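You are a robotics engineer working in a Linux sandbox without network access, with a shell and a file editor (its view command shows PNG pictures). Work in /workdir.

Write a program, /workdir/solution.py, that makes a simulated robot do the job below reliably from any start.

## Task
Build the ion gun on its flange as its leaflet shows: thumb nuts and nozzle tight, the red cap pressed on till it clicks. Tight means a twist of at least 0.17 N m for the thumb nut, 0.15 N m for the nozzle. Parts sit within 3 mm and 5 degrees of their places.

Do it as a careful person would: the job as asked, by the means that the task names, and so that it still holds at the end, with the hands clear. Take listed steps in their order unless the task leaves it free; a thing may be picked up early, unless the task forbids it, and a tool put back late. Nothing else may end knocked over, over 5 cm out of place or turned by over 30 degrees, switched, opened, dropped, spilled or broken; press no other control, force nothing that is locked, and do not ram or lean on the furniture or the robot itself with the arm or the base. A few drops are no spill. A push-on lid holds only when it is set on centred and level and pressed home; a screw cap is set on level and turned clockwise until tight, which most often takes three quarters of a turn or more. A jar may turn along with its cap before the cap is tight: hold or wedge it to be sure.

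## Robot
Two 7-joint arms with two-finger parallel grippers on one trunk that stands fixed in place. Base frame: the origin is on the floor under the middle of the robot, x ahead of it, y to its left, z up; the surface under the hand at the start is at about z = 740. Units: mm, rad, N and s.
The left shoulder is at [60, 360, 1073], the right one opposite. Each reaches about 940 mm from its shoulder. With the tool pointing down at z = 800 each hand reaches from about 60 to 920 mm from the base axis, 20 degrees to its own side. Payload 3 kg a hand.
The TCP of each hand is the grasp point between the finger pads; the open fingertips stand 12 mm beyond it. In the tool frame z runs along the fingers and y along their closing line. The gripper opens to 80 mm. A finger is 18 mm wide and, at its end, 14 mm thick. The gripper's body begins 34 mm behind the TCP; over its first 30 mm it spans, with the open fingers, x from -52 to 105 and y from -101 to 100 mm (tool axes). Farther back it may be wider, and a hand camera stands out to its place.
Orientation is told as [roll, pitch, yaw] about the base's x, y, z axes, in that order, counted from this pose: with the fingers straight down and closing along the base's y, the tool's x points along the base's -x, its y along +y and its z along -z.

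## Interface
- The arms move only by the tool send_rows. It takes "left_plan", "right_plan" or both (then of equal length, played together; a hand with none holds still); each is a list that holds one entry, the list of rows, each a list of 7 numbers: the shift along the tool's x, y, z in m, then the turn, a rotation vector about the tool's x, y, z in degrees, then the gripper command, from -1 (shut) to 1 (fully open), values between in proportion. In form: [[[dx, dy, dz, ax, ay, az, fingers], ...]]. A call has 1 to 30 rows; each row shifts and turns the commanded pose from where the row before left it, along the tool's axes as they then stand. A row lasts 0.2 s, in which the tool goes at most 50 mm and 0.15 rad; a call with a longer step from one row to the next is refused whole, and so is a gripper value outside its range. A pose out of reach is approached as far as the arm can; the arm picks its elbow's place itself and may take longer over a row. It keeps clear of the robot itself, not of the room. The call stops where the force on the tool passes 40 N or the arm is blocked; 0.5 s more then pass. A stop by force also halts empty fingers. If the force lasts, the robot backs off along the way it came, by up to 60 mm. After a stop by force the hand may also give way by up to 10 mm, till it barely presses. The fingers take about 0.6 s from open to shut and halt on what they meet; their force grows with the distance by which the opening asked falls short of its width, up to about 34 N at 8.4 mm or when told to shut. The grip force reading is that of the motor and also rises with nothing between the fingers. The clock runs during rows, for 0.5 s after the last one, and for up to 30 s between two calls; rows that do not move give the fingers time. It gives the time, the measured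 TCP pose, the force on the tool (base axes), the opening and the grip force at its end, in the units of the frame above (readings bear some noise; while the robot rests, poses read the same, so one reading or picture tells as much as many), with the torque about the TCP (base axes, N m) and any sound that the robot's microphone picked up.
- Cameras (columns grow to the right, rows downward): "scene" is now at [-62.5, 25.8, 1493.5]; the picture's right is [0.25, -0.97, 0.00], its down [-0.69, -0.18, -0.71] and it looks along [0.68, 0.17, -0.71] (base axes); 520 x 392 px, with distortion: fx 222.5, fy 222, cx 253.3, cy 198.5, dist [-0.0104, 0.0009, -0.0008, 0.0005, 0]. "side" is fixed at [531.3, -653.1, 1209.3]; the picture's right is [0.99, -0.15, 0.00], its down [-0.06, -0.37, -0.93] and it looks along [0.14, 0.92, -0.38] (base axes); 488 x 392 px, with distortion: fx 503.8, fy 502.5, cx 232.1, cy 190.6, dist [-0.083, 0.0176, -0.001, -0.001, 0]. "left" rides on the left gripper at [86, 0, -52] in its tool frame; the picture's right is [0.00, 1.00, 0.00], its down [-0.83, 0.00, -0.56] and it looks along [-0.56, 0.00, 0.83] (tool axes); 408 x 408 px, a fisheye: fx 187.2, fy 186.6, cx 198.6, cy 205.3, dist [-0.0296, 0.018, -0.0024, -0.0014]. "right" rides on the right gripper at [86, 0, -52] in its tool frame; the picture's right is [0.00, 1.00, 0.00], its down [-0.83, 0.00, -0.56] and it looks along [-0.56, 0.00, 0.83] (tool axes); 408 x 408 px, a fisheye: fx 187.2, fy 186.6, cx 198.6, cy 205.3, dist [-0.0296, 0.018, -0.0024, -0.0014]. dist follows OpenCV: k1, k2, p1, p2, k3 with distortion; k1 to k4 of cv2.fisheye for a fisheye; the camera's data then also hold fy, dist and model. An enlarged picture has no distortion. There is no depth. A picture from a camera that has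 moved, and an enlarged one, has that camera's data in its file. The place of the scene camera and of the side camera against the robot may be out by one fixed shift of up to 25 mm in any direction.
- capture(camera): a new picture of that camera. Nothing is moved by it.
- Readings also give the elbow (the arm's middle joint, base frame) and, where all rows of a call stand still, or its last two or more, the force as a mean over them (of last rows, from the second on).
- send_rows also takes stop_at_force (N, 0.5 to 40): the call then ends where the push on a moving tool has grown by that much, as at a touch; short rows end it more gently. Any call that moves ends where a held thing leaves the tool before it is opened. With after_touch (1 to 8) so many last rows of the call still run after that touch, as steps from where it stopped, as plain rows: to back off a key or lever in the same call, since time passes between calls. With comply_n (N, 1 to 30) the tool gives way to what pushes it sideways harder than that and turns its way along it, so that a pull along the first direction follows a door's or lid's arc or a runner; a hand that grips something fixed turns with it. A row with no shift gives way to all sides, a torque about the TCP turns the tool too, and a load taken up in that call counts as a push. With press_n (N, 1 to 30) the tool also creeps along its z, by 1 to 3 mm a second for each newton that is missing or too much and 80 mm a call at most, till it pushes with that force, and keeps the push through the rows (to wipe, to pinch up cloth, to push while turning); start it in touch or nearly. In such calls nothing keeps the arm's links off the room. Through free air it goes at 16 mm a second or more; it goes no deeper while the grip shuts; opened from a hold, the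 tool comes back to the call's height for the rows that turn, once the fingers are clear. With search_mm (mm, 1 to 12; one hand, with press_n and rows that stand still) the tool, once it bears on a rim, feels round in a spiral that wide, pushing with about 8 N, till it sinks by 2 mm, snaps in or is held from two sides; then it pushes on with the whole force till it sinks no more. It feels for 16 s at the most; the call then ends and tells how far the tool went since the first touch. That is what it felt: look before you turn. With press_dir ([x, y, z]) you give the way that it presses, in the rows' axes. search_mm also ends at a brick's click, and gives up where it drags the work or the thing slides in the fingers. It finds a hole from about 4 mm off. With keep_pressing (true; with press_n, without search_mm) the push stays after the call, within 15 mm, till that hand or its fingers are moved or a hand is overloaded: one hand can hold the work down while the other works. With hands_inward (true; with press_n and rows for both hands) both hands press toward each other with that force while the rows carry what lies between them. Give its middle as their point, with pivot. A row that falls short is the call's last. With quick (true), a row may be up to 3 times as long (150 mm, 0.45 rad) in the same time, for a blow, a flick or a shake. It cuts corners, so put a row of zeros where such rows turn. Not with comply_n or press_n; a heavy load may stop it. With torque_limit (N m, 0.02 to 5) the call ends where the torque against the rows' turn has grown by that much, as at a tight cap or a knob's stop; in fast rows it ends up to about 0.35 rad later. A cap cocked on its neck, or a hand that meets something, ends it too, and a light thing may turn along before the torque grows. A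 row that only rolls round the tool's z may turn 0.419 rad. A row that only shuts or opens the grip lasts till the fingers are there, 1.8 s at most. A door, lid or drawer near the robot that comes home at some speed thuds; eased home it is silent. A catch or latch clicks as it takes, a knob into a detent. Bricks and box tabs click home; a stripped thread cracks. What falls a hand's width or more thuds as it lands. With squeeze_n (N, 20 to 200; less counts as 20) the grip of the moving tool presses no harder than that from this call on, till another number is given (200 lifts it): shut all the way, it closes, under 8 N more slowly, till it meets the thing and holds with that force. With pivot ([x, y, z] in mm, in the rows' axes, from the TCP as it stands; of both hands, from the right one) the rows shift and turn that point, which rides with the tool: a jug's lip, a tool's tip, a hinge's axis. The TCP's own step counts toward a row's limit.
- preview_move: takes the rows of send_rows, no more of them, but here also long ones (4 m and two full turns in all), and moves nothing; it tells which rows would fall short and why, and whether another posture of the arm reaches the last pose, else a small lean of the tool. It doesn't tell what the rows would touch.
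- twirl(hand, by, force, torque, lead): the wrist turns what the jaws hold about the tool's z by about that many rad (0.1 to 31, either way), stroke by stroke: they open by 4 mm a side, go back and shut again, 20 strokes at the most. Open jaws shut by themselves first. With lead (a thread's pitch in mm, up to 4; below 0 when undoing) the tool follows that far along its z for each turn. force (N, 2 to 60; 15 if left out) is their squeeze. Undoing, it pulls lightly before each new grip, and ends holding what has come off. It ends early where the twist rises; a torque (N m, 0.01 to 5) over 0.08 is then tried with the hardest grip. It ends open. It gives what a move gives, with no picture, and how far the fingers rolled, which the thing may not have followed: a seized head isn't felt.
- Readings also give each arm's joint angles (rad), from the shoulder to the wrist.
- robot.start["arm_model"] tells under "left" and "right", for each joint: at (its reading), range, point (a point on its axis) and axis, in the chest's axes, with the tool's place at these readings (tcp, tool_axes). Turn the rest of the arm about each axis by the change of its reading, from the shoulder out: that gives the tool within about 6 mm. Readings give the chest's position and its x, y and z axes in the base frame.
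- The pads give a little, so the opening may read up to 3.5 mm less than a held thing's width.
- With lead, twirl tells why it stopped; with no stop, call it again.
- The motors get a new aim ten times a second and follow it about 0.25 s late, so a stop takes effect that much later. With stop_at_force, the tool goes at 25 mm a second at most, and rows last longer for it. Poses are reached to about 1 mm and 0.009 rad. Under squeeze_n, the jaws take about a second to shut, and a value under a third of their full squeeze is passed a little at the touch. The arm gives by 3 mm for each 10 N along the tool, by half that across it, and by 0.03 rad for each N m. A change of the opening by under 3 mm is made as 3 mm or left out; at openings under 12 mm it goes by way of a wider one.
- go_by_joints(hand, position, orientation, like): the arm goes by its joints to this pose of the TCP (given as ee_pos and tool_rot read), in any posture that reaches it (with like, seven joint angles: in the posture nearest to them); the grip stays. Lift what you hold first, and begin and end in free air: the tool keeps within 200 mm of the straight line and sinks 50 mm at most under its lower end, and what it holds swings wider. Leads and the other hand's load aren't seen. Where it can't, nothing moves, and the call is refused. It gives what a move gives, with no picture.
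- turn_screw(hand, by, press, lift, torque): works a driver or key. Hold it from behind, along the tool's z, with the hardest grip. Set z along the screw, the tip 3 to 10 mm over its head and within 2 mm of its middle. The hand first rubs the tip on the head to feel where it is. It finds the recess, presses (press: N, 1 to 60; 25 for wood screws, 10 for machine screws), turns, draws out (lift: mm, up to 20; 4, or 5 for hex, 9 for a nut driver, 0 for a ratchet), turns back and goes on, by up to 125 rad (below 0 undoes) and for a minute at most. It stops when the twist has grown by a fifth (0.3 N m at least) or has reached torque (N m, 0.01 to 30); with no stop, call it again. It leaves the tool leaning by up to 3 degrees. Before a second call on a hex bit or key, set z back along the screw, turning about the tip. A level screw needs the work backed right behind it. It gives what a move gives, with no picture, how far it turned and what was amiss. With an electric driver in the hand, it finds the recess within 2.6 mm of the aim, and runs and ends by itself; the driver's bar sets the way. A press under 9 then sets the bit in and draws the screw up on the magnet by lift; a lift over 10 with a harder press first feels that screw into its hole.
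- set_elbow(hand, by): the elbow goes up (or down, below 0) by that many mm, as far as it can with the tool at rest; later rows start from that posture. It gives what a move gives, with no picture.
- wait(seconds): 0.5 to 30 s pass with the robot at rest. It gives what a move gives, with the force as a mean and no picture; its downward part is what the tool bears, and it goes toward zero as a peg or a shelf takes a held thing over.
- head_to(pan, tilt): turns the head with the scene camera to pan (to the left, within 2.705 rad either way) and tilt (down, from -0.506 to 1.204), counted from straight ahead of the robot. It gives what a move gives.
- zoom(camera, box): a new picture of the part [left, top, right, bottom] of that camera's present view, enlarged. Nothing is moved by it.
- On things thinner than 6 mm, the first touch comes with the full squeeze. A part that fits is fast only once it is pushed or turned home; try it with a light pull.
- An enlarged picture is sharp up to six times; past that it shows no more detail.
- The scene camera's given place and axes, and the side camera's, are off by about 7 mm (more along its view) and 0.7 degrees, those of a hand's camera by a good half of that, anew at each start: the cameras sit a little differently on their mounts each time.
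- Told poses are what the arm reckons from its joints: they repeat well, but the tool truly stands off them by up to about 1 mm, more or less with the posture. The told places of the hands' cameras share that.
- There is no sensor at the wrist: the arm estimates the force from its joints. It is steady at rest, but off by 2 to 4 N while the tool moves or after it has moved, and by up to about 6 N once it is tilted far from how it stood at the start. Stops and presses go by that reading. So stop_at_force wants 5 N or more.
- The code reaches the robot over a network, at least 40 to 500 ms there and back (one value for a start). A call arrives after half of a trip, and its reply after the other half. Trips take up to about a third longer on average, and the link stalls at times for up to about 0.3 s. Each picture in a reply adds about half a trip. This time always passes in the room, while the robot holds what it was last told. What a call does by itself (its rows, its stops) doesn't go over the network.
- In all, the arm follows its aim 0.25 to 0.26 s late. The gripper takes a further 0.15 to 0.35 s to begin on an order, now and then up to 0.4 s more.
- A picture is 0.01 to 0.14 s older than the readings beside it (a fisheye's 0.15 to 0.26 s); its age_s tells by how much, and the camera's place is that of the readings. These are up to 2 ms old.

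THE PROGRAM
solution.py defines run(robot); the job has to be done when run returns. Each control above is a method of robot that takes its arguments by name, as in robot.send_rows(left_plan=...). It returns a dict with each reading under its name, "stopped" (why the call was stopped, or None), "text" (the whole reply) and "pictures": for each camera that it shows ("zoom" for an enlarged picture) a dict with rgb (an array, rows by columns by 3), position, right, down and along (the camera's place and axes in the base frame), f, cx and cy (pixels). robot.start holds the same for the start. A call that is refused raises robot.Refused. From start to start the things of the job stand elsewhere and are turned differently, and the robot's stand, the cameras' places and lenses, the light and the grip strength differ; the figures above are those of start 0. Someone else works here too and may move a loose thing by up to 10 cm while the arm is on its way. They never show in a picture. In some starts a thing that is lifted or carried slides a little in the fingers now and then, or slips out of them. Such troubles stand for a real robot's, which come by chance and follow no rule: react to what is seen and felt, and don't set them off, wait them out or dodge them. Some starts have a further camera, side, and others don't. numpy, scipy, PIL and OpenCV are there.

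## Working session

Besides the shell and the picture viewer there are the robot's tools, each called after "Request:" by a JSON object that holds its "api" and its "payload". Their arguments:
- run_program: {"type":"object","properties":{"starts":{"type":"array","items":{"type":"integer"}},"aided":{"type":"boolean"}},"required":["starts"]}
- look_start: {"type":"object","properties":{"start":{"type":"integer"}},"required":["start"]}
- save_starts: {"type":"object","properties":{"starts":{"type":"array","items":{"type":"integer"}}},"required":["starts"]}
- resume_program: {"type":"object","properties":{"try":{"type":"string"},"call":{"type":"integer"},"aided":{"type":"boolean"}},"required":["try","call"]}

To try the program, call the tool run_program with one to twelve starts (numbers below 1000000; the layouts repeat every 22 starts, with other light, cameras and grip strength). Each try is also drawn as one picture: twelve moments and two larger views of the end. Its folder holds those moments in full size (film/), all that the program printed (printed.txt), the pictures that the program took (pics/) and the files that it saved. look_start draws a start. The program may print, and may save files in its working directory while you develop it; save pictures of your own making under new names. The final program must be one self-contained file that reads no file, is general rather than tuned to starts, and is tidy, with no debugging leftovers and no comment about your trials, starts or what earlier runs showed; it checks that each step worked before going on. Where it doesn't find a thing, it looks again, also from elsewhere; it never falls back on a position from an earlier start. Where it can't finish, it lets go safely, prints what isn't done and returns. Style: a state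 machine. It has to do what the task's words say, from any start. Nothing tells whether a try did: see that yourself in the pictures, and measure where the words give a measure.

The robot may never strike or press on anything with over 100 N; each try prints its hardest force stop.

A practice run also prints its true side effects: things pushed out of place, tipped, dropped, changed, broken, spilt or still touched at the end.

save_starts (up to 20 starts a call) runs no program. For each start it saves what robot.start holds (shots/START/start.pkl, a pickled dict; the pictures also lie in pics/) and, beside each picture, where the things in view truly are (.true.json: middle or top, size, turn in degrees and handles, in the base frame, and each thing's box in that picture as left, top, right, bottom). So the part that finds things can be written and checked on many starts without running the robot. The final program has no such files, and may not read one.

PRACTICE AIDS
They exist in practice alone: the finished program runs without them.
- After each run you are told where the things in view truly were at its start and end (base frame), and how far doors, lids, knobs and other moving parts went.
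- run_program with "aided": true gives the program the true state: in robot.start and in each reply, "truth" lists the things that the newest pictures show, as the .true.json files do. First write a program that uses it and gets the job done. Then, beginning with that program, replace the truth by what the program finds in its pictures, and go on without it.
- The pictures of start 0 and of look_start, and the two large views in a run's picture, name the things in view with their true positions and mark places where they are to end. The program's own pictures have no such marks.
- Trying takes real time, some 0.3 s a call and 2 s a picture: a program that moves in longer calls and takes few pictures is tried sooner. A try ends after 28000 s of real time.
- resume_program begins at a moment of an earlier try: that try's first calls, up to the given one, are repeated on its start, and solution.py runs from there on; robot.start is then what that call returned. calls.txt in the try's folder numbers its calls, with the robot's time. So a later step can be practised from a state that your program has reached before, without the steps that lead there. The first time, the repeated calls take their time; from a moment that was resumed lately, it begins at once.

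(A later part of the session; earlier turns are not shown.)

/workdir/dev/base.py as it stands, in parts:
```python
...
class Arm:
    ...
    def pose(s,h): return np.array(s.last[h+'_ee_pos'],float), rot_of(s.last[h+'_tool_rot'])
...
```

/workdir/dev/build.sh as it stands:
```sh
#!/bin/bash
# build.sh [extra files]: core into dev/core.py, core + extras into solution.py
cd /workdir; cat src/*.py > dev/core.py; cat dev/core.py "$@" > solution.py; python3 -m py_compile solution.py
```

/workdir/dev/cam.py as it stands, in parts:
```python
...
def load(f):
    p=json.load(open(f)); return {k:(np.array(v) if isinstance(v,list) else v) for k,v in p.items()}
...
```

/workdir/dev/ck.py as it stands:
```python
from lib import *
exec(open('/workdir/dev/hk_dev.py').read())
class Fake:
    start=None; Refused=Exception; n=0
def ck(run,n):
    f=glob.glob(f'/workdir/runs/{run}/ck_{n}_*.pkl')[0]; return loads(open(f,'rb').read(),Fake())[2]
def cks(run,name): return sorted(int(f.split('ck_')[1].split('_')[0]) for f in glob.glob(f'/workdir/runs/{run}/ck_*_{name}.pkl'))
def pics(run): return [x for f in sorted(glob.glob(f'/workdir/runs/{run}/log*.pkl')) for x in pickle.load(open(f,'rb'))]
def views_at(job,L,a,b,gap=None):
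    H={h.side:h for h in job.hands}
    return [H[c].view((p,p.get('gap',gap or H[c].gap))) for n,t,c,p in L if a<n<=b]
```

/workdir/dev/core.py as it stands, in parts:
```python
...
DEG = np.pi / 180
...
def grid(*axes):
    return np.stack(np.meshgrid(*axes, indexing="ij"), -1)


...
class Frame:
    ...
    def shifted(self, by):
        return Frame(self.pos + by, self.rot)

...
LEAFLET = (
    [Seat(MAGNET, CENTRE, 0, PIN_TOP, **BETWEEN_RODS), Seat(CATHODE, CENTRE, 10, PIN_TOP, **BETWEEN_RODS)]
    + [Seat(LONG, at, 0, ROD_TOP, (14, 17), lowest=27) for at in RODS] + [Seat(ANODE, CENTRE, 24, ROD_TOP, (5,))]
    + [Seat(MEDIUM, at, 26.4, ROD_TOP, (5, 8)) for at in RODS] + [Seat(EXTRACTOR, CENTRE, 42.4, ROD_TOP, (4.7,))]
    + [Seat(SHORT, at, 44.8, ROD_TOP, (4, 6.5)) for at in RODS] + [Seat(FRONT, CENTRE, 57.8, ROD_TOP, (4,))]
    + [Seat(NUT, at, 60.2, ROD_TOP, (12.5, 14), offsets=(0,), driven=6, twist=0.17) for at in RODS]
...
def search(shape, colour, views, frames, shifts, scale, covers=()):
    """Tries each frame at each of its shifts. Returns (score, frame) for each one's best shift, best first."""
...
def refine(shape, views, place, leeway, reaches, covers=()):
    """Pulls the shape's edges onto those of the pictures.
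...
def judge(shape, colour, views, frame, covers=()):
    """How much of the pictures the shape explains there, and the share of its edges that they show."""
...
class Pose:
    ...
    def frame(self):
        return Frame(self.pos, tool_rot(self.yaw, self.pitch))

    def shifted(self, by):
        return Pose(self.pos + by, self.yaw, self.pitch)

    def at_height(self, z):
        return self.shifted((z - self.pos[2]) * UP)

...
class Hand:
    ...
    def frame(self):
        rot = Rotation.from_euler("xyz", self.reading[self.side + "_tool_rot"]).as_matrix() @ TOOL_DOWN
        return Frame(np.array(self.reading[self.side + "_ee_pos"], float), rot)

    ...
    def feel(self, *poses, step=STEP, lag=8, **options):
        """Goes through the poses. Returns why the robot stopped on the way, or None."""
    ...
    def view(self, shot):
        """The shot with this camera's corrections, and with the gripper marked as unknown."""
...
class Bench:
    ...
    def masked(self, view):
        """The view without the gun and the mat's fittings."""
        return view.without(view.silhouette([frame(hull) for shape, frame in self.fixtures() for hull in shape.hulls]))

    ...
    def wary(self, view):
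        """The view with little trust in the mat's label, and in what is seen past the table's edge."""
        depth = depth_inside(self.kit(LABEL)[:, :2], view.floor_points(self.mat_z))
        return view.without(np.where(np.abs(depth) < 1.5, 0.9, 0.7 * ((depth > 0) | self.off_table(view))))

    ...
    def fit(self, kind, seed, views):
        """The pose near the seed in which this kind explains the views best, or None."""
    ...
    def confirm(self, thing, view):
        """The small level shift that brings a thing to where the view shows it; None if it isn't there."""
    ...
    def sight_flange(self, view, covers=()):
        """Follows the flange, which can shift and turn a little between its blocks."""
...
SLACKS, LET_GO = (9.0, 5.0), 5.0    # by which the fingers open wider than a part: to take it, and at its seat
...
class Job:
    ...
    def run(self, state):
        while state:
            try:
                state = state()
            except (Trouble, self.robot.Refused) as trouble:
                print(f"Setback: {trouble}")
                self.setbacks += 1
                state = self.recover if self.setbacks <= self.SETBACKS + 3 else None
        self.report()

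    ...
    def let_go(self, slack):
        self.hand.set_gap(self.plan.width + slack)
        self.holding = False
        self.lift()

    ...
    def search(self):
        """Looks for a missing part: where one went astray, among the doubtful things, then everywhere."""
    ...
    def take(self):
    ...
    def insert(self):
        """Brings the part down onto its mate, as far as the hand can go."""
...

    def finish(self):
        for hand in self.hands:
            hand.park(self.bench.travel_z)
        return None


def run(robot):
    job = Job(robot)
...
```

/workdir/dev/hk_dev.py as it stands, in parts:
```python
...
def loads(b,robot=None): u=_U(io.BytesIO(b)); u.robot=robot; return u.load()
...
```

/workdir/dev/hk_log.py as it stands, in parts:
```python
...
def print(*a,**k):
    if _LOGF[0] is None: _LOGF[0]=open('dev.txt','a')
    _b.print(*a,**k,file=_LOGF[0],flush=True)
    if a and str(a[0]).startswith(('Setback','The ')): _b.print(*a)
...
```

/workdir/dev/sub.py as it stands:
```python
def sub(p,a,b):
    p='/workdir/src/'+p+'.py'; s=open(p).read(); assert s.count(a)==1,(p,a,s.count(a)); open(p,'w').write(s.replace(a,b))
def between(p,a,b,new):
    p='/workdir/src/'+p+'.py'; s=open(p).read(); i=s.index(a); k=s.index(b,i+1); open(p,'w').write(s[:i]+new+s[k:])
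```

```bash
cd /workdir/dev && cat > /tmp/ed2.py <<'EOF'
import sys; sys.path.insert(0,'/workdir/dev')
from sub import *
between('e_bench','    def confirm(self, thing, view):','    def sight_flange(','''    def confirm(self, thing, view):
        """The small level shift that brings a thing to where the view shows it; None if it isn't there."""
        shape, colour, views = thing.kind.shape, thing.kind.colour, [self.wary(self.masked(view))]
        covers = [(other.kind.shape, other.frame) for other in self.loose
                  if other is not thing and np.linalg.norm(other.middle - thing.middle) < 100] + [(MatTop, self.kit)]

        def settled(start, reaches):
            def place(values, _=None):
                return start.shifted(np.r_[values, 0])
            found = place(refine(shape, views, place, [2, 2], reaches, covers))
            return judge(shape, colour, views, found, covers)[1], found.pos - thing.frame.pos

        shifts = grid(*[np.arange(-4, 4.1, 0.25)] * 2, [0]).reshape(-1, 3)
        nearby = search(shape, colour, views, [thing.frame], shifts, np.clip(40 / shape.size, 1.5, 4), covers)[0][1]
        match, shift = max(settled(thing.frame, (2, 1.2, 0.8, 0.6)), settled(nearby, (0.8, 0.6)), key=lambda fit: fit[0])
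        return shift if match > 0.42 * thing.match and np.linalg.norm(shift) < 3.5 else None

''')
EOF
python3 /tmp/ed2.py && ./build.sh; cd /workdir/dev; cat > t_conf5.py <<'EOF'
from ck import *
D=pickle.load(open('/tmp/conf.pkl','rb')); R=[]
for run,k,b,cam,p in D:
    job=loads(b,Fake())[2]; s=job.bench.confirm(job.plan.thing,job.hand.view((p,p.get('gap',job.plan.gap))))
    if s is None or np.linalg.norm(s)>1.5: print(run,k,job.plan.thing.kind.name,s,'FIT' if job.plan.seat else '',job.plan.thing.middle,round(job.plan.take.pitch/DEG))
EOF
python3 t_conf5.py; cat t_det.py | head -40
```

```text
022_start11 375 medium spacer [-1.35  0.73  0.  ] FIT [ 619.67 -134.97  759.99] 0
022_start12 704 thumb nut [ 0.4  -1.71  0.  ] FIT [ 624.88 -152.08  761.48] 0
022_start15 226 long spacer None  [865.85 -10.99 751.97] 38
022_start5 179 long spacer None FIT [664.46  22.99 763.76] 0
022_start7 204 long spacer None FIT [687.02 268.9  763.57] 0
022_start7 672 short spacer [1.64 1.7  0.  ] FIT [ 592.49 -202.05  757.8 ] 0
022_start7 951 nozzle [-1.92 -0.18  0.  ]  [536.82 211.21 752.77] 0
023_start14 768 thumb nut [ 2.93 -0.24  0.  ]  [ 863.83 -241.3   749.36] -22
023_start14 960 red cap [-2.31 -0.82  0.  ] FIT [682.27 -81.55 759.63] -30
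023_start15 524 short spacer [ 0.61 -1.73  0.  ]  [ 699.11 -261.35  746.32] 0
023_start16 1004 aperture insert [ 1.24 -0.99  0.  ]  [685.25 307.13 759.75] -33
023_start17 485 short spacer None FIT [ 691.1  -225.43  757.75] 0
023_start17 919 nozzle [-1.48 -0.75  0.  ]  [ 549.07 -128.66  752.96] 48
023_start18 141 cathode [1.45 0.44 0.  ]  [567.92 -42.09 748.16] -22
023_start4 347 medium spacer [1.92 0.62 0.  ] FIT [660.77 -64.42 759.18] 0
023_start4 474 short spacer [-2.87  0.26  0.  ]  [ 855.44 -206.37  746.48] -22
023_start4 549 short spacer [-1.61  0.17  0.  ]  [ 854.58 -206.68  746.39] -22
023_start4 609 short spacer [-1.67  0.75  0.  ]  [ 854.97 -206.81  746.27] -22
023_start8 336 medium spacer None  [ 839.25 -130.9   747.35] -22
from lib import *
verbose=len(sys.argv)==2
for s in map(int,sys.argv[1:]):
    D,H,b,views=load(s); t0=time.process_time(); things=b.detect(views,KINDS,b.plane(0.0)); T=truth(s)
    print('start',s,'time',round(time.process_time()-t0,1),{k.name:n for k in KINDS if (n:=sum(t.kind is k for t in things))!=COUNT[k]})
    for t in things:
        near=min(T,key=lambda x:np.linalg.norm(x['centre']-t.middle)); d=near['centre']-t.middle
        ok=np.linalg.norm(d)<(13 if t.kind.plate else 9)
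        if verbose or t.match<.7 or (ok and near['name']!=t.kind.name) or 8<t.frame.tilt/DEG or (not ok and t.kind not in(NUT,CAP)):
          print(f"  {t.kind.name:16s}{t.middle.round(0)} tilt {t.frame.tilt/DEG:4.0f} sc {t.score:5.0f} m {t.match:.2f}", (f"{'ok ' if near['name']==t.kind.name else 'WRONG '+near['name']} {d.round(1)} tilt {near['tilt']}" if ok else ''))
    for x in T:
        if not any(np.linalg.norm(x['centre']-t.middle)<13 for t in things): print('  MISSED',x['name'],x['centre'],x['tilt'])
    save(f'/tmp/det{s}.png',[draw(v,things) for v in views],4)
    pickle.dump([(t.kind.name,t.frame.pos,t.frame.rot,t.score,t.match) for t in things],open(f'/tmp/things{s}.pkl','wb'))
```

```bash
cd /workdir && rm /tmp/conf.pkl; cat > dev/hk_cap.py <<'EOF'

_ALL=list(LEAFLET); LEAFLET[:]=[LEAFLET[19]]+LEAFLET[:19]
STOP=lambda job,name: len(job.bench.built)>=1 or job.setbacks>3
OVERRIDE['press']=lambda job:(job.let_go(LET_GO),job.verify)[1]
_pp=pushing_poses
def pushing_poses(hands,bench,top):
    b=copy(bench); b.built=_ALL[:19]; r=_pp(hands,b,top); print('    poses',[(h.side,round(p.yaw/DEG),round(p.pitch/DEG),(p.pos-top).round(1)) for h,p in r[:4]]); return r
EOF
dev/build.sh dev/hk_dev.py dev/hk_log.py dev/hk_cap.py
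```

```text
(no output)
```

Request:
{"api": "run_program", "payload": {"starts": [8,17,2,3,9]}}

```text
start 8: the program ran to its end; ended at 237 s after 151 calls; force stops 0; side effects: none; picture: runs/024_start8/film.png
truly, at the start (base frame, mm): ring magnet middle [659.0, 136.0, 757.0], turned -86.0 degrees; cathode middle [714.0, 190.0, 757.0], turned -164.0 degrees; long spacer middle [750.0, -118.0, 764.0], turned -127.0 degrees; long spacer middle [586.0, -35.0, 764.0], turned -179.0 degrees; long spacer middle [788.0, -104.0, 764.0], turned -17.0 degrees; anode plate middle [679.0, 299.0, 759.0], turned -95.0 degrees; medium spacer middle [573.0, 215.0, 746.0], turned 85.0 degrees; medium spacer middle [629.0, -49.0, 760.0], turned -123.0 degrees; medium spacer middle [839.0, -131.0, 748.0], turned 86.0 degrees; extractor plate middle [803.0, 288.0, 758.0], turned -95.0 degrees; short spacer middle [806.0, -259.0, 758.0], turned 39.0 degrees; short spacer middle [822.0, -306.0, 746.0], turned 63.0 degrees; short spacer middle [648.0, -289.0, 746.0], turned -42.0 degrees; front plate middle [789.0, 169.0, 758.0], turned -95.0 degrees; aperture insert middle [562.0, 107.0, 748.0], turned -31.0 degrees; thumb nut middle [532.0, -246.0, 752.0], turned 18.0 degrees
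truly, at the end (base frame, mm): ring magnet middle [659.0, 136.0, 757.0], turned -86.0 degrees; cathode middle [714.0, 190.0, 757.0], turned -164.0 degrees; long spacer middle [750.0, -118.0, 764.0], turned -127.0 degrees; long spacer middle [586.0, -35.0, 764.0], turned -179.0 degrees; long spacer middle [788.0, -104.0, 764.0], turned -17.0 degrees; anode plate middle [679.0, 299.0, 759.0], turned -95.0 degrees; medium spacer middle [573.0, 215.0, 746.0], turned 85.0 degrees; medium spacer middle [629.0, -49.0, 760.0], turned -123.0 degrees; medium spacer middle [839.0, -131.0, 748.0], turned 86.0 degrees; extractor plate middle [803.0, 288.0, 758.0], turned -95.0 degrees; short spacer middle [806.0, -259.0, 758.0], turned 39.0 degrees; short spacer middle [822.0, -306.0, 746.0], turned 63.0 degrees; short spacer middle [648.0, -289.0, 746.0], turned -42.0 degrees; front plate middle [789.0, 169.0, 758.0], turned -95.0 degrees; aperture insert middle [562.0, 107.0, 748.0], turned -31.0 degrees; thumb nut middle [532.0, -246.0, 752.0], turned 18.0 degrees
The red cap is not home yet.
left 19

start 17: the program ran to its end; ended at 269 s after 160 calls; force stops 0; side effects: none; picture: runs/024_start17/film.png
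truly, at the start (base frame, mm): ring magnet middle [612.0, 269.0, 754.0], turned 85.0 degrees; cathode middle [629.0, 189.0, 757.0], turned -94.0 degrees; long spacer middle [568.0, -157.0, 752.0], turned -45.0 degrees; long spacer middle [643.0, -54.0, 764.0], turned -41.0 degrees; long spacer middle [875.0, -191.0, 752.0], turned -14.0 degrees; anode plate middle [701.0, 262.0, 759.0], turned -96.0 degrees; medium spacer middle [559.0, -206.0, 748.0], turned -101.0 degrees; medium spacer middle [557.0, -21.0, 748.0], turned -51.0 degrees; medium spacer middle [797.0, -147.0, 760.0], turned -96.0 degrees; extractor plate middle [825.0, 250.0, 758.0], turned -96.0 degrees; short spacer middle [692.0, -226.0, 758.0], turned 42.0 degrees; short spacer middle [866.0, -314.0, 746.0], turned 62.0 degrees; short spacer middle [747.0, -382.0, 746.0], turned -138.0 degrees; front plate middle [606.0, 65.0, 758.0], turned -157.0 degrees; aperture insert middle [745.0, 184.0, 759.0], turned 28.0 degrees; thumb nut middle [661.0, -299.0, 750.0], turned -124.0 degrees
truly, at the end (base frame, mm): ring magnet middle [611.0, 269.0, 754.0], turned 84.0 degrees; cathode middle [629.0, 189.0, 757.0], turned -94.0 degrees; long spacer middle [568.0, -157.0, 752.0], turned -45.0 degrees; long spacer middle [643.0, -54.0, 764.0], turned -41.0 degrees; long spacer middle [875.0, -191.0, 752.0], turned -14.0 degrees; anode plate middle [701.0, 262.0, 759.0], turned -96.0 degrees; medium spacer middle [559.0, -206.0, 748.0], turned -101.0 degrees; medium spacer middle [557.0, -21.0, 748.0], turned -51.0 degrees; medium spacer middle [797.0, -147.0, 760.0], turned -96.0 degrees; extractor plate middle [825.0, 250.0, 758.0], turned -96.0 degrees; short spacer middle [692.0, -226.0,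 758.0], turned 42.0 degrees; short spacer middle [866.0, -314.0, 746.0], turned 62.0 degrees; short spacer middle [747.0, -382.0, 746.0], turned -138.0 degrees; front plate middle [606.0, 65.0, 758.0], turned -157.0 degrees; aperture insert middle [745.0, 184.0, 759.0], turned 28.0 degrees; thumb nut middle [661.0, -299.0, 750.0], turned -124.0 degrees
The red cap is not home yet.
left 19

start 2: the program ran to its end; ended at 197 s after 158 calls; force stops 0; side effects: none; picture: runs/024_start2/film.png
truly, at the start (base frame, mm): ring magnet middle [663.0, 360.0, 745.0], turned -142.0 degrees; cathode middle [611.0, 149.0, 757.0], turned -124.0 degrees; long spacer middle [698.0, 162.0, 764.0], turned 66.0 degrees; long spacer middle [655.0, 196.0, 764.0], turned 43.0 degrees; long spacer middle [870.0, -123.0, 752.0], turned 101.0 degrees; anode plate middle [651.0, 279.0, 759.0], turned -91.0 degrees; medium spacer middle [626.0, -40.0, 760.0], turned 118.0 degrees; medium spacer middle [551.0, -141.0, 746.0], turned -89.0 degrees; medium spacer middle [818.0, -156.0, 760.0], turned 154.0 degrees; extractor plate middle [776.0, 278.0, 758.0], turned -91.0 degrees; short spacer middle [696.0, -271.0, 758.0], turned -121.0 degrees; short spacer middle [607.0, -267.0, 758.0], turned -29.0 degrees; short spacer middle [820.0, -189.0, 758.0], turned 96.0 degrees; front plate middle [769.0, 158.0, 758.0], turned -91.0 degrees; aperture insert middle [581.0, 334.0, 759.0], turned 121.0 degrees; thumb nut middle [751.0, -325.0, 750.0], turned -130.0 degrees
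truly, at the end (base frame, mm): ring magnet middle [663.0, 360.0, 745.0], turned -142.0 degrees; cathode middle [611.0, 149.0, 757.0], turned -124.0 degrees; long spacer middle [698.0, 162.0, 764.0], turned 66.0 degrees; long spacer middle [655.0, 196.0, 764.0], turned 43.0 degrees; long spacer middle [870.0, -123.0, 752.0], turned 101.0 degrees; anode plate middle [651.0, 279.0, 759.0], turned -91.0 degrees; medium spacer middle [626.0, -40.0, 760.0], turned 118.0 degrees; medium spacer middle [551.0, -141.0, 746.0], turned -89.0 degrees; medium spacer middle [818.0, -156.0, 760.0], turned 154.0 degrees; extractor plate middle [776.0, 278.0, 758.0], turned -91.0 degrees; short spacer middle [696.0, -271.0, 758.0], turned -121.0 degrees; short spacer middle [607.0, -267.0, 758.0], turned -29.0 degrees; short spacer middle [820.0, -189.0, 758.0], turned 96.0 degrees; front plate middle [769.0, 158.0, 758.0], turned -91.0 degrees; aperture insert middle [581.0, 334.0, 759.0], turned 121.0 degrees; thumb nut middle [751.0, -325.0, 750.0], turned -130.0 degrees
The red cap is not home yet.
left 19

start 3: the program ran to its end; ended at 192 s after 151 calls; force stops 0; side effects: none; picture: runs/024_start3/film.png
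truly, at the start (base frame, mm): ring magnet middle [683.0, 231.0, 757.0], turned 109.0 degrees; cathode middle [646.0, 118.0, 757.0], turned 6.0 degrees; long spacer middle [563.0, -159.0, 752.0], turned -50.0 degrees; long spacer middle [705.0, 280.0, 764.0], turned 173.0 degrees; long spacer middle [841.0, -91.0, 764.0], turned 118.0 degrees; anode plate middle [646.0, 346.0, 759.0], turned 179.0 degrees; medium spacer middle [597.0, -42.0, 760.0], turned 151.0 degrees; medium spacer middle [570.0, -79.0, 748.0], turned 138.0 degrees; medium spacer middle [802.0, -55.0, 760.0], turned -95.0 degrees; extractor plate middle [829.0, 342.0, 758.0], turned -95.0 degrees; short spacer middle [874.0, -155.0, 746.0], turned 49.0 degrees; short spacer middle [627.0, -159.0, 758.0], turned -152.0 degrees; short spacer middle [819.0, -278.0, 746.0], turned -15.0 degrees; front plate middle [813.0, 223.0, 758.0], turned -95.0 degrees; aperture insert middle [682.0, 433.0, 747.0], turned 4.0 degrees; thumb nut middle [820.0, -258.0, 750.0], turned 62.0 degrees
truly, at the end (base frame, mm): ring magnet middle [683.0, 231.0, 757.0], turned 109.0 degrees; cathode middle [646.0, 118.0, 757.0], turned 6.0 degrees; long spacer middle [563.0, -159.0, 752.0], turned -50.0 degrees; long spacer middle [705.0, 280.0, 764.0], turned 173.0 degrees; long spacer middle [841.0, -91.0, 764.0], turned 118.0 degrees; anode plate middle [646.0, 346.0, 759.0], turned 179.0 degrees; medium spacer middle [597.0, -42.0, 760.0], turned 151.0 degrees; medium spacer middle [570.0, -79.0, 748.0], turned 138.0 degrees; medium spacer middle [802.0, -55.0, 760.0], turned -95.0 degrees; extractor plate middle [829.0, 342.0, 758.0], turned -95.0 degrees; short spacer middle [874.0, -155.0, 746.0], turned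 49.0 degrees; short spacer middle [627.0, -159.0, 758.0], turned -152.0 degrees; short spacer middle [819.0, -278.0, 746.0], turned -15.0 degrees; front plate middle [813.0, 223.0, 758.0], turned -95.0 degrees; aperture insert middle [682.0, 433.0, 747.0], turned 4.0 degrees; thumb nut middle [820.0, -258.0, 750.0], turned 62.0 degrees
The red cap is not home yet.
left 19

start 9: the program ran to its end; ended at 229 s after 149 calls; force stops 0; side effects: none; picture: runs/024_start9/film.png
truly, at the start (base frame, mm): ring magnet middle [750.0, 219.0, 757.0], turned -146.0 degrees; cathode middle [740.0, 170.0, 757.0], turned -128.0 degrees; long spacer middle [611.0, -37.0, 752.0], turned 108.0 degrees; long spacer middle [651.0, -40.0, 764.0], turned 106.0 degrees; long spacer middle [833.0, -92.0, 764.0], turned -129.0 degrees; anode plate middle [630.0, 347.0, 759.0], turned 172.0 degrees; medium spacer middle [606.0, 215.0, 748.0], turned 127.0 degrees; medium spacer middle [623.0, 143.0, 760.0], turned -5.0 degrees; medium spacer middle [889.0, -81.0, 760.0], turned 127.0 degrees; extractor plate middle [828.0, 310.0, 758.0], turned -89.0 degrees; short spacer middle [798.0, -116.0, 758.0], turned 130.0 degrees; short spacer middle [709.0, -154.0, 758.0], turned -131.0 degrees; short spacer middle [840.0, -260.0, 746.0], turned 83.0 degrees; front plate middle [825.0, 190.0, 758.0], turned -89.0 degrees; aperture insert middle [609.0, 268.0, 747.0], turned -117.0 degrees; thumb nut middle [708.0, -216.0, 762.0], turned 161.0 degrees
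truly, at the end (base frame, mm): ring magnet middle [750.0, 219.0, 757.0], turned -146.0 degrees; cathode middle [740.0, 170.0, 757.0], turned -128.0 degrees; long spacer middle [611.0, -37.0, 752.0], turned 108.0 degrees; long spacer middle [651.0, -40.0, 764.0], turned 106.0 degrees; long spacer middle [833.0, -92.0, 764.0], turned -129.0 degrees; anode plate middle [630.0, 347.0, 759.0], turned 172.0 degrees; medium spacer middle [606.0, 215.0, 748.0], turned 127.0 degrees; medium spacer middle [623.0, 143.0, 760.0], turned -5.0 degrees; medium spacer middle [889.0, -81.0, 760.0], turned 127.0 degrees; extractor plate middle [828.0, 310.0, 758.0], turned -89.0 degrees; short spacer middle [798.0, -116.0, 758.0], turned 130.0 degrees; short spacer middle [709.0, -154.0, 758.0], turned -131.0 degrees; short spacer middle [840.0, -260.0, 746.0], turned 83.0 degrees; front plate middle [825.0, 190.0, 758.0], turned -89.0 degrees; aperture insert middle [609.0, 268.0, 747.0], turned -117.0 degrees; thumb nut middle [708.0, -216.0, 762.0], turned 161.0 degrees
The red cap is not home yet.
left 19
```

```bash
cd /workdir; for s in 8 17 2 3 9; do echo "== $s"; grep -A40 "push_home" runs/024_start$s/dev.txt | grep -v "poses" | cut -c1-150; done; grep poses runs/024_start8/dev.txt
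```

```text
== 8
[131 t200 l] push_home cpu 73 wall 452 
    push [663.5  54.7 806. ] [-1.2  0.4  6. ] 
    push [663.6  54.5 805.9] [-0.9  1.5  9.8] 
    push [663.5  54.7 805.9] [-0.4  0.3 11. ] 
    push [663.5  53.9 805.7] [-0.3 -0.5 14.2] 
    push [663.5  54.4 805.6] [-1.5 -0.6 14.2] 
    push [663.3  54.1 805.6] [-1.3  0.1 16.6] 
    SOUND heard snap
    push [663.7  54.5 804.5] [-2.  -0.2 19.3] snap
[148 t232 l] verify cpu 75 wall 587 
    rise -0.8124812764884828
Fitted: red cap
Not done: ring magnet
Not done: cathode
Not done: long spacer
Not done: long spacer
Not done: long spacer
Not done: anode plate
Not done: medium spacer
Not done: medium spacer
Not done: medium spacer
Not done: extractor plate
Not done: short spacer
Not done: short spacer
Not done: short spacer
Not done: front plate
Not done: thumb nut
Not done: thumb nut
Not done: thumb nut
Not done: aperture insert
Not done: nozzle
== 17
[133 t217 r] push_home cpu 66 wall 467 
    push [681.1  18.9 804.7] [1.6 1.5 5. ] 
    push [681.6  18.5 804.7] [1.6 1.6 6.6] 
    push [682.2  18.4 804.4] [1.9 1.4 8.3] 
    push [682.1  18.  804.1] [2.5 1.4 9.8] 
    push [682.7  17.6 803.8] [ 3.1  1.4 11.4] 
    push [682.   18.3 803.6] [ 3.   1.5 13.7] 
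    SOUND heard snap
    push [681.   18.8 803.5] [ 1.6  1.3 14.6] snap
[150 t255 r] verify cpu 68 wall 591 
    rise 4.61471556806657
    rise -0.33726346294622633
Fitted: red cap
Not done: ring magnet
Not done: cathode
Not done: long spacer
Not done: long spacer
Not done: long spacer
Not done: anode plate
Not done: medium spacer
Not done: medium spacer
Not done: medium spacer
Not done: extractor plate
Not done: short spacer
Not done: short spacer
Not done: short spacer
Not done: front plate
Not done: thumb nut
Not done: thumb nut
Not done: thumb nut
Not done: aperture insert
Not done: nozzle
== 2
[131 t154 l] push_home cpu 64 wall 347 
    push [652.8  34.2 805.7] [ 2.3 -1.6  5.6] 
    push [653.7  33.7 805.5] [ 1.2 -1.6  8.9] 
    push [653.5  33.8 805.4] [ 1.5 -1.7 10.9] 
    push [654.1  35.  805.2] [ 2.2 -1.1 12. ] 
    push [654.5  34.4 804.8] [ 2.4 -0.1 15. ] 
    push [654.5  34.3 804.8] [ 2.5 -0.1 17.1] 
    SOUND heard snap
    push [653.4  34.5 804.6] [ 1.5 -0.7 19.5] snap
[148 t186 l] verify cpu 65 wall 459 
    rise 3.726513268647409
    rise 0.035895638723218326
Fitted: red cap
Not done: ring magnet
Not done: cathode
Not done: long spacer
Not done: long spacer
Not done: long spacer
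Not done: anode plate
Not done: medium spacer
Not done: medium spacer
Not done: medium spacer
Not done: extractor plate
Not done: short spacer
Not done: short spacer
Not done: short spacer
Not done: front plate
Not done: thumb nut
Not done: thumb nut
Not done: thumb nut
Not done: aperture insert
Not done: nozzle
== 3
[131 t162 l] push_home cpu 64 wall 391 
[141 t181 l] verify cpu 65 wall 418 
    rise 3.237537474913891
    rise -0.26470938036163805
Fitted: red cap
Not done: ring magnet
Not done: cathode
Not done: long spacer
Not done: long spacer
Not done: long spacer
Not done: anode plate
Not done: medium spacer
Not done: medium spacer
Not done: medium spacer
Not done: extractor plate
Not done: short spacer
Not done: short spacer
Not done: short spacer
Not done: front plate
Not done: thumb nut
Not done: thumb nut
Not done: thumb nut
Not done: aperture insert
Not done: nozzle
== 9
[131 t194 l] push_home cpu 67 wall 436 
    push [711.8  63.4 805.8] [-0.8  0.6  8.6] 
    push [711.8  64.1 805.8] [-1.1  0.2  9.9] 
    push [711.5  63.6 805.8] [-0.6  1.2 12.2] 
    push [712.1  63.9 805.7] [-0.6  0.5 13.6] 
    SOUND heard snap
    push [711.8  63.6 805. ] [-1.4  0.2 16.1] snap
[146 t224 l] verify cpu 69 wall 544 
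    rise -0.34000008517841795
Fitted: red cap
Not done: ring magnet
Not done: cathode
Not done: long spacer
Not done: long spacer
Not done: long spacer
Not done: anode plate
Not done: medium spacer
Not done: medium spacer
Not done: medium spacer
Not done: extractor plate
Not done: short spacer
Not done: short spacer
Not done: short spacer
Not done: front plate
Not done: thumb nut
Not done: thumb nut
Not done: thumb nut
Not done: aperture insert
Not done: nozzle
    poses [('left', -5, -45, array([-3.1,  0.3, 14.8])), ('left', -185, 50, array([-3.4,  0.3, 14.6])), ('left', -5, -41, array([-3.1,  0.3, 15. ])), ('left', -5, -45, array([-4.1,  0.3, 14.8]))]
```

```bash
cd /workdir && grep -B8 "push_home" runs/024_start3/dev.txt | cut -c1-150; cat > /tmp/ed3.py <<'EOF'
import sys; sys.path.insert(0,'/workdir/dev')
from sub import *
sub('g_job','''                state = self.recover if self.setbacks <= self.SETBACKS + 3 else None
''','''                if self.setbacks <= self.SETBACKS + 3:
                    state = self.recover
                else:
                    state = None if state == self.finish else self.finish
''')
sub('g_job','''    def finish(self):
        for hand in self.hands:
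''','''    def finish(self):
        """Gently sets down what is still in the fingers, and takes both hands clear."""
        if self.holding:
            self.hand.feel(self.hand.pose.at_height(self.bench.table_z + 15), step=5, stop_at_force=8)
            self.let_go(LET_GO)
        for hand in self.hands:
''')
EOF
python3 /tmp/ed3.py; cat > dev/hk_top.py <<'EOF'

OVERRIDE['press']=lambda job:(job.let_go(LET_GO),job.verify)[1]
EOF
dev/build.sh dev/hk_dev.py dev/hk_log.py dev/hk_top.py; df -h /workdir | tail -1; du -sh runs
```

```text
[126 t156 l] insert cpu 63 wall 368 
    STOP stopped in row 5 (left hand): the force on the tool changed by as much as was asked; the commanded pose now li F [ 0.6 -2.   0.5] w 12.7
    SOUND heard snap
    lower to 5.3: foot 4.8 off [-0.33  0.44] F [ 0.6 -2.   0.5]
[127 t157 l] press cpu 63 wall 379 foot 4.8 F [ 0.6 -2.   0.5]
[130 t162 l] verify cpu 63 wall 390 
    rise 1.4667825509158083
The red cap is not home yet.
[131 t162 l] push_home cpu 64 wall 391 
/dev/vda        252G  9.6G   72G  12% /
7.9G	runs
```

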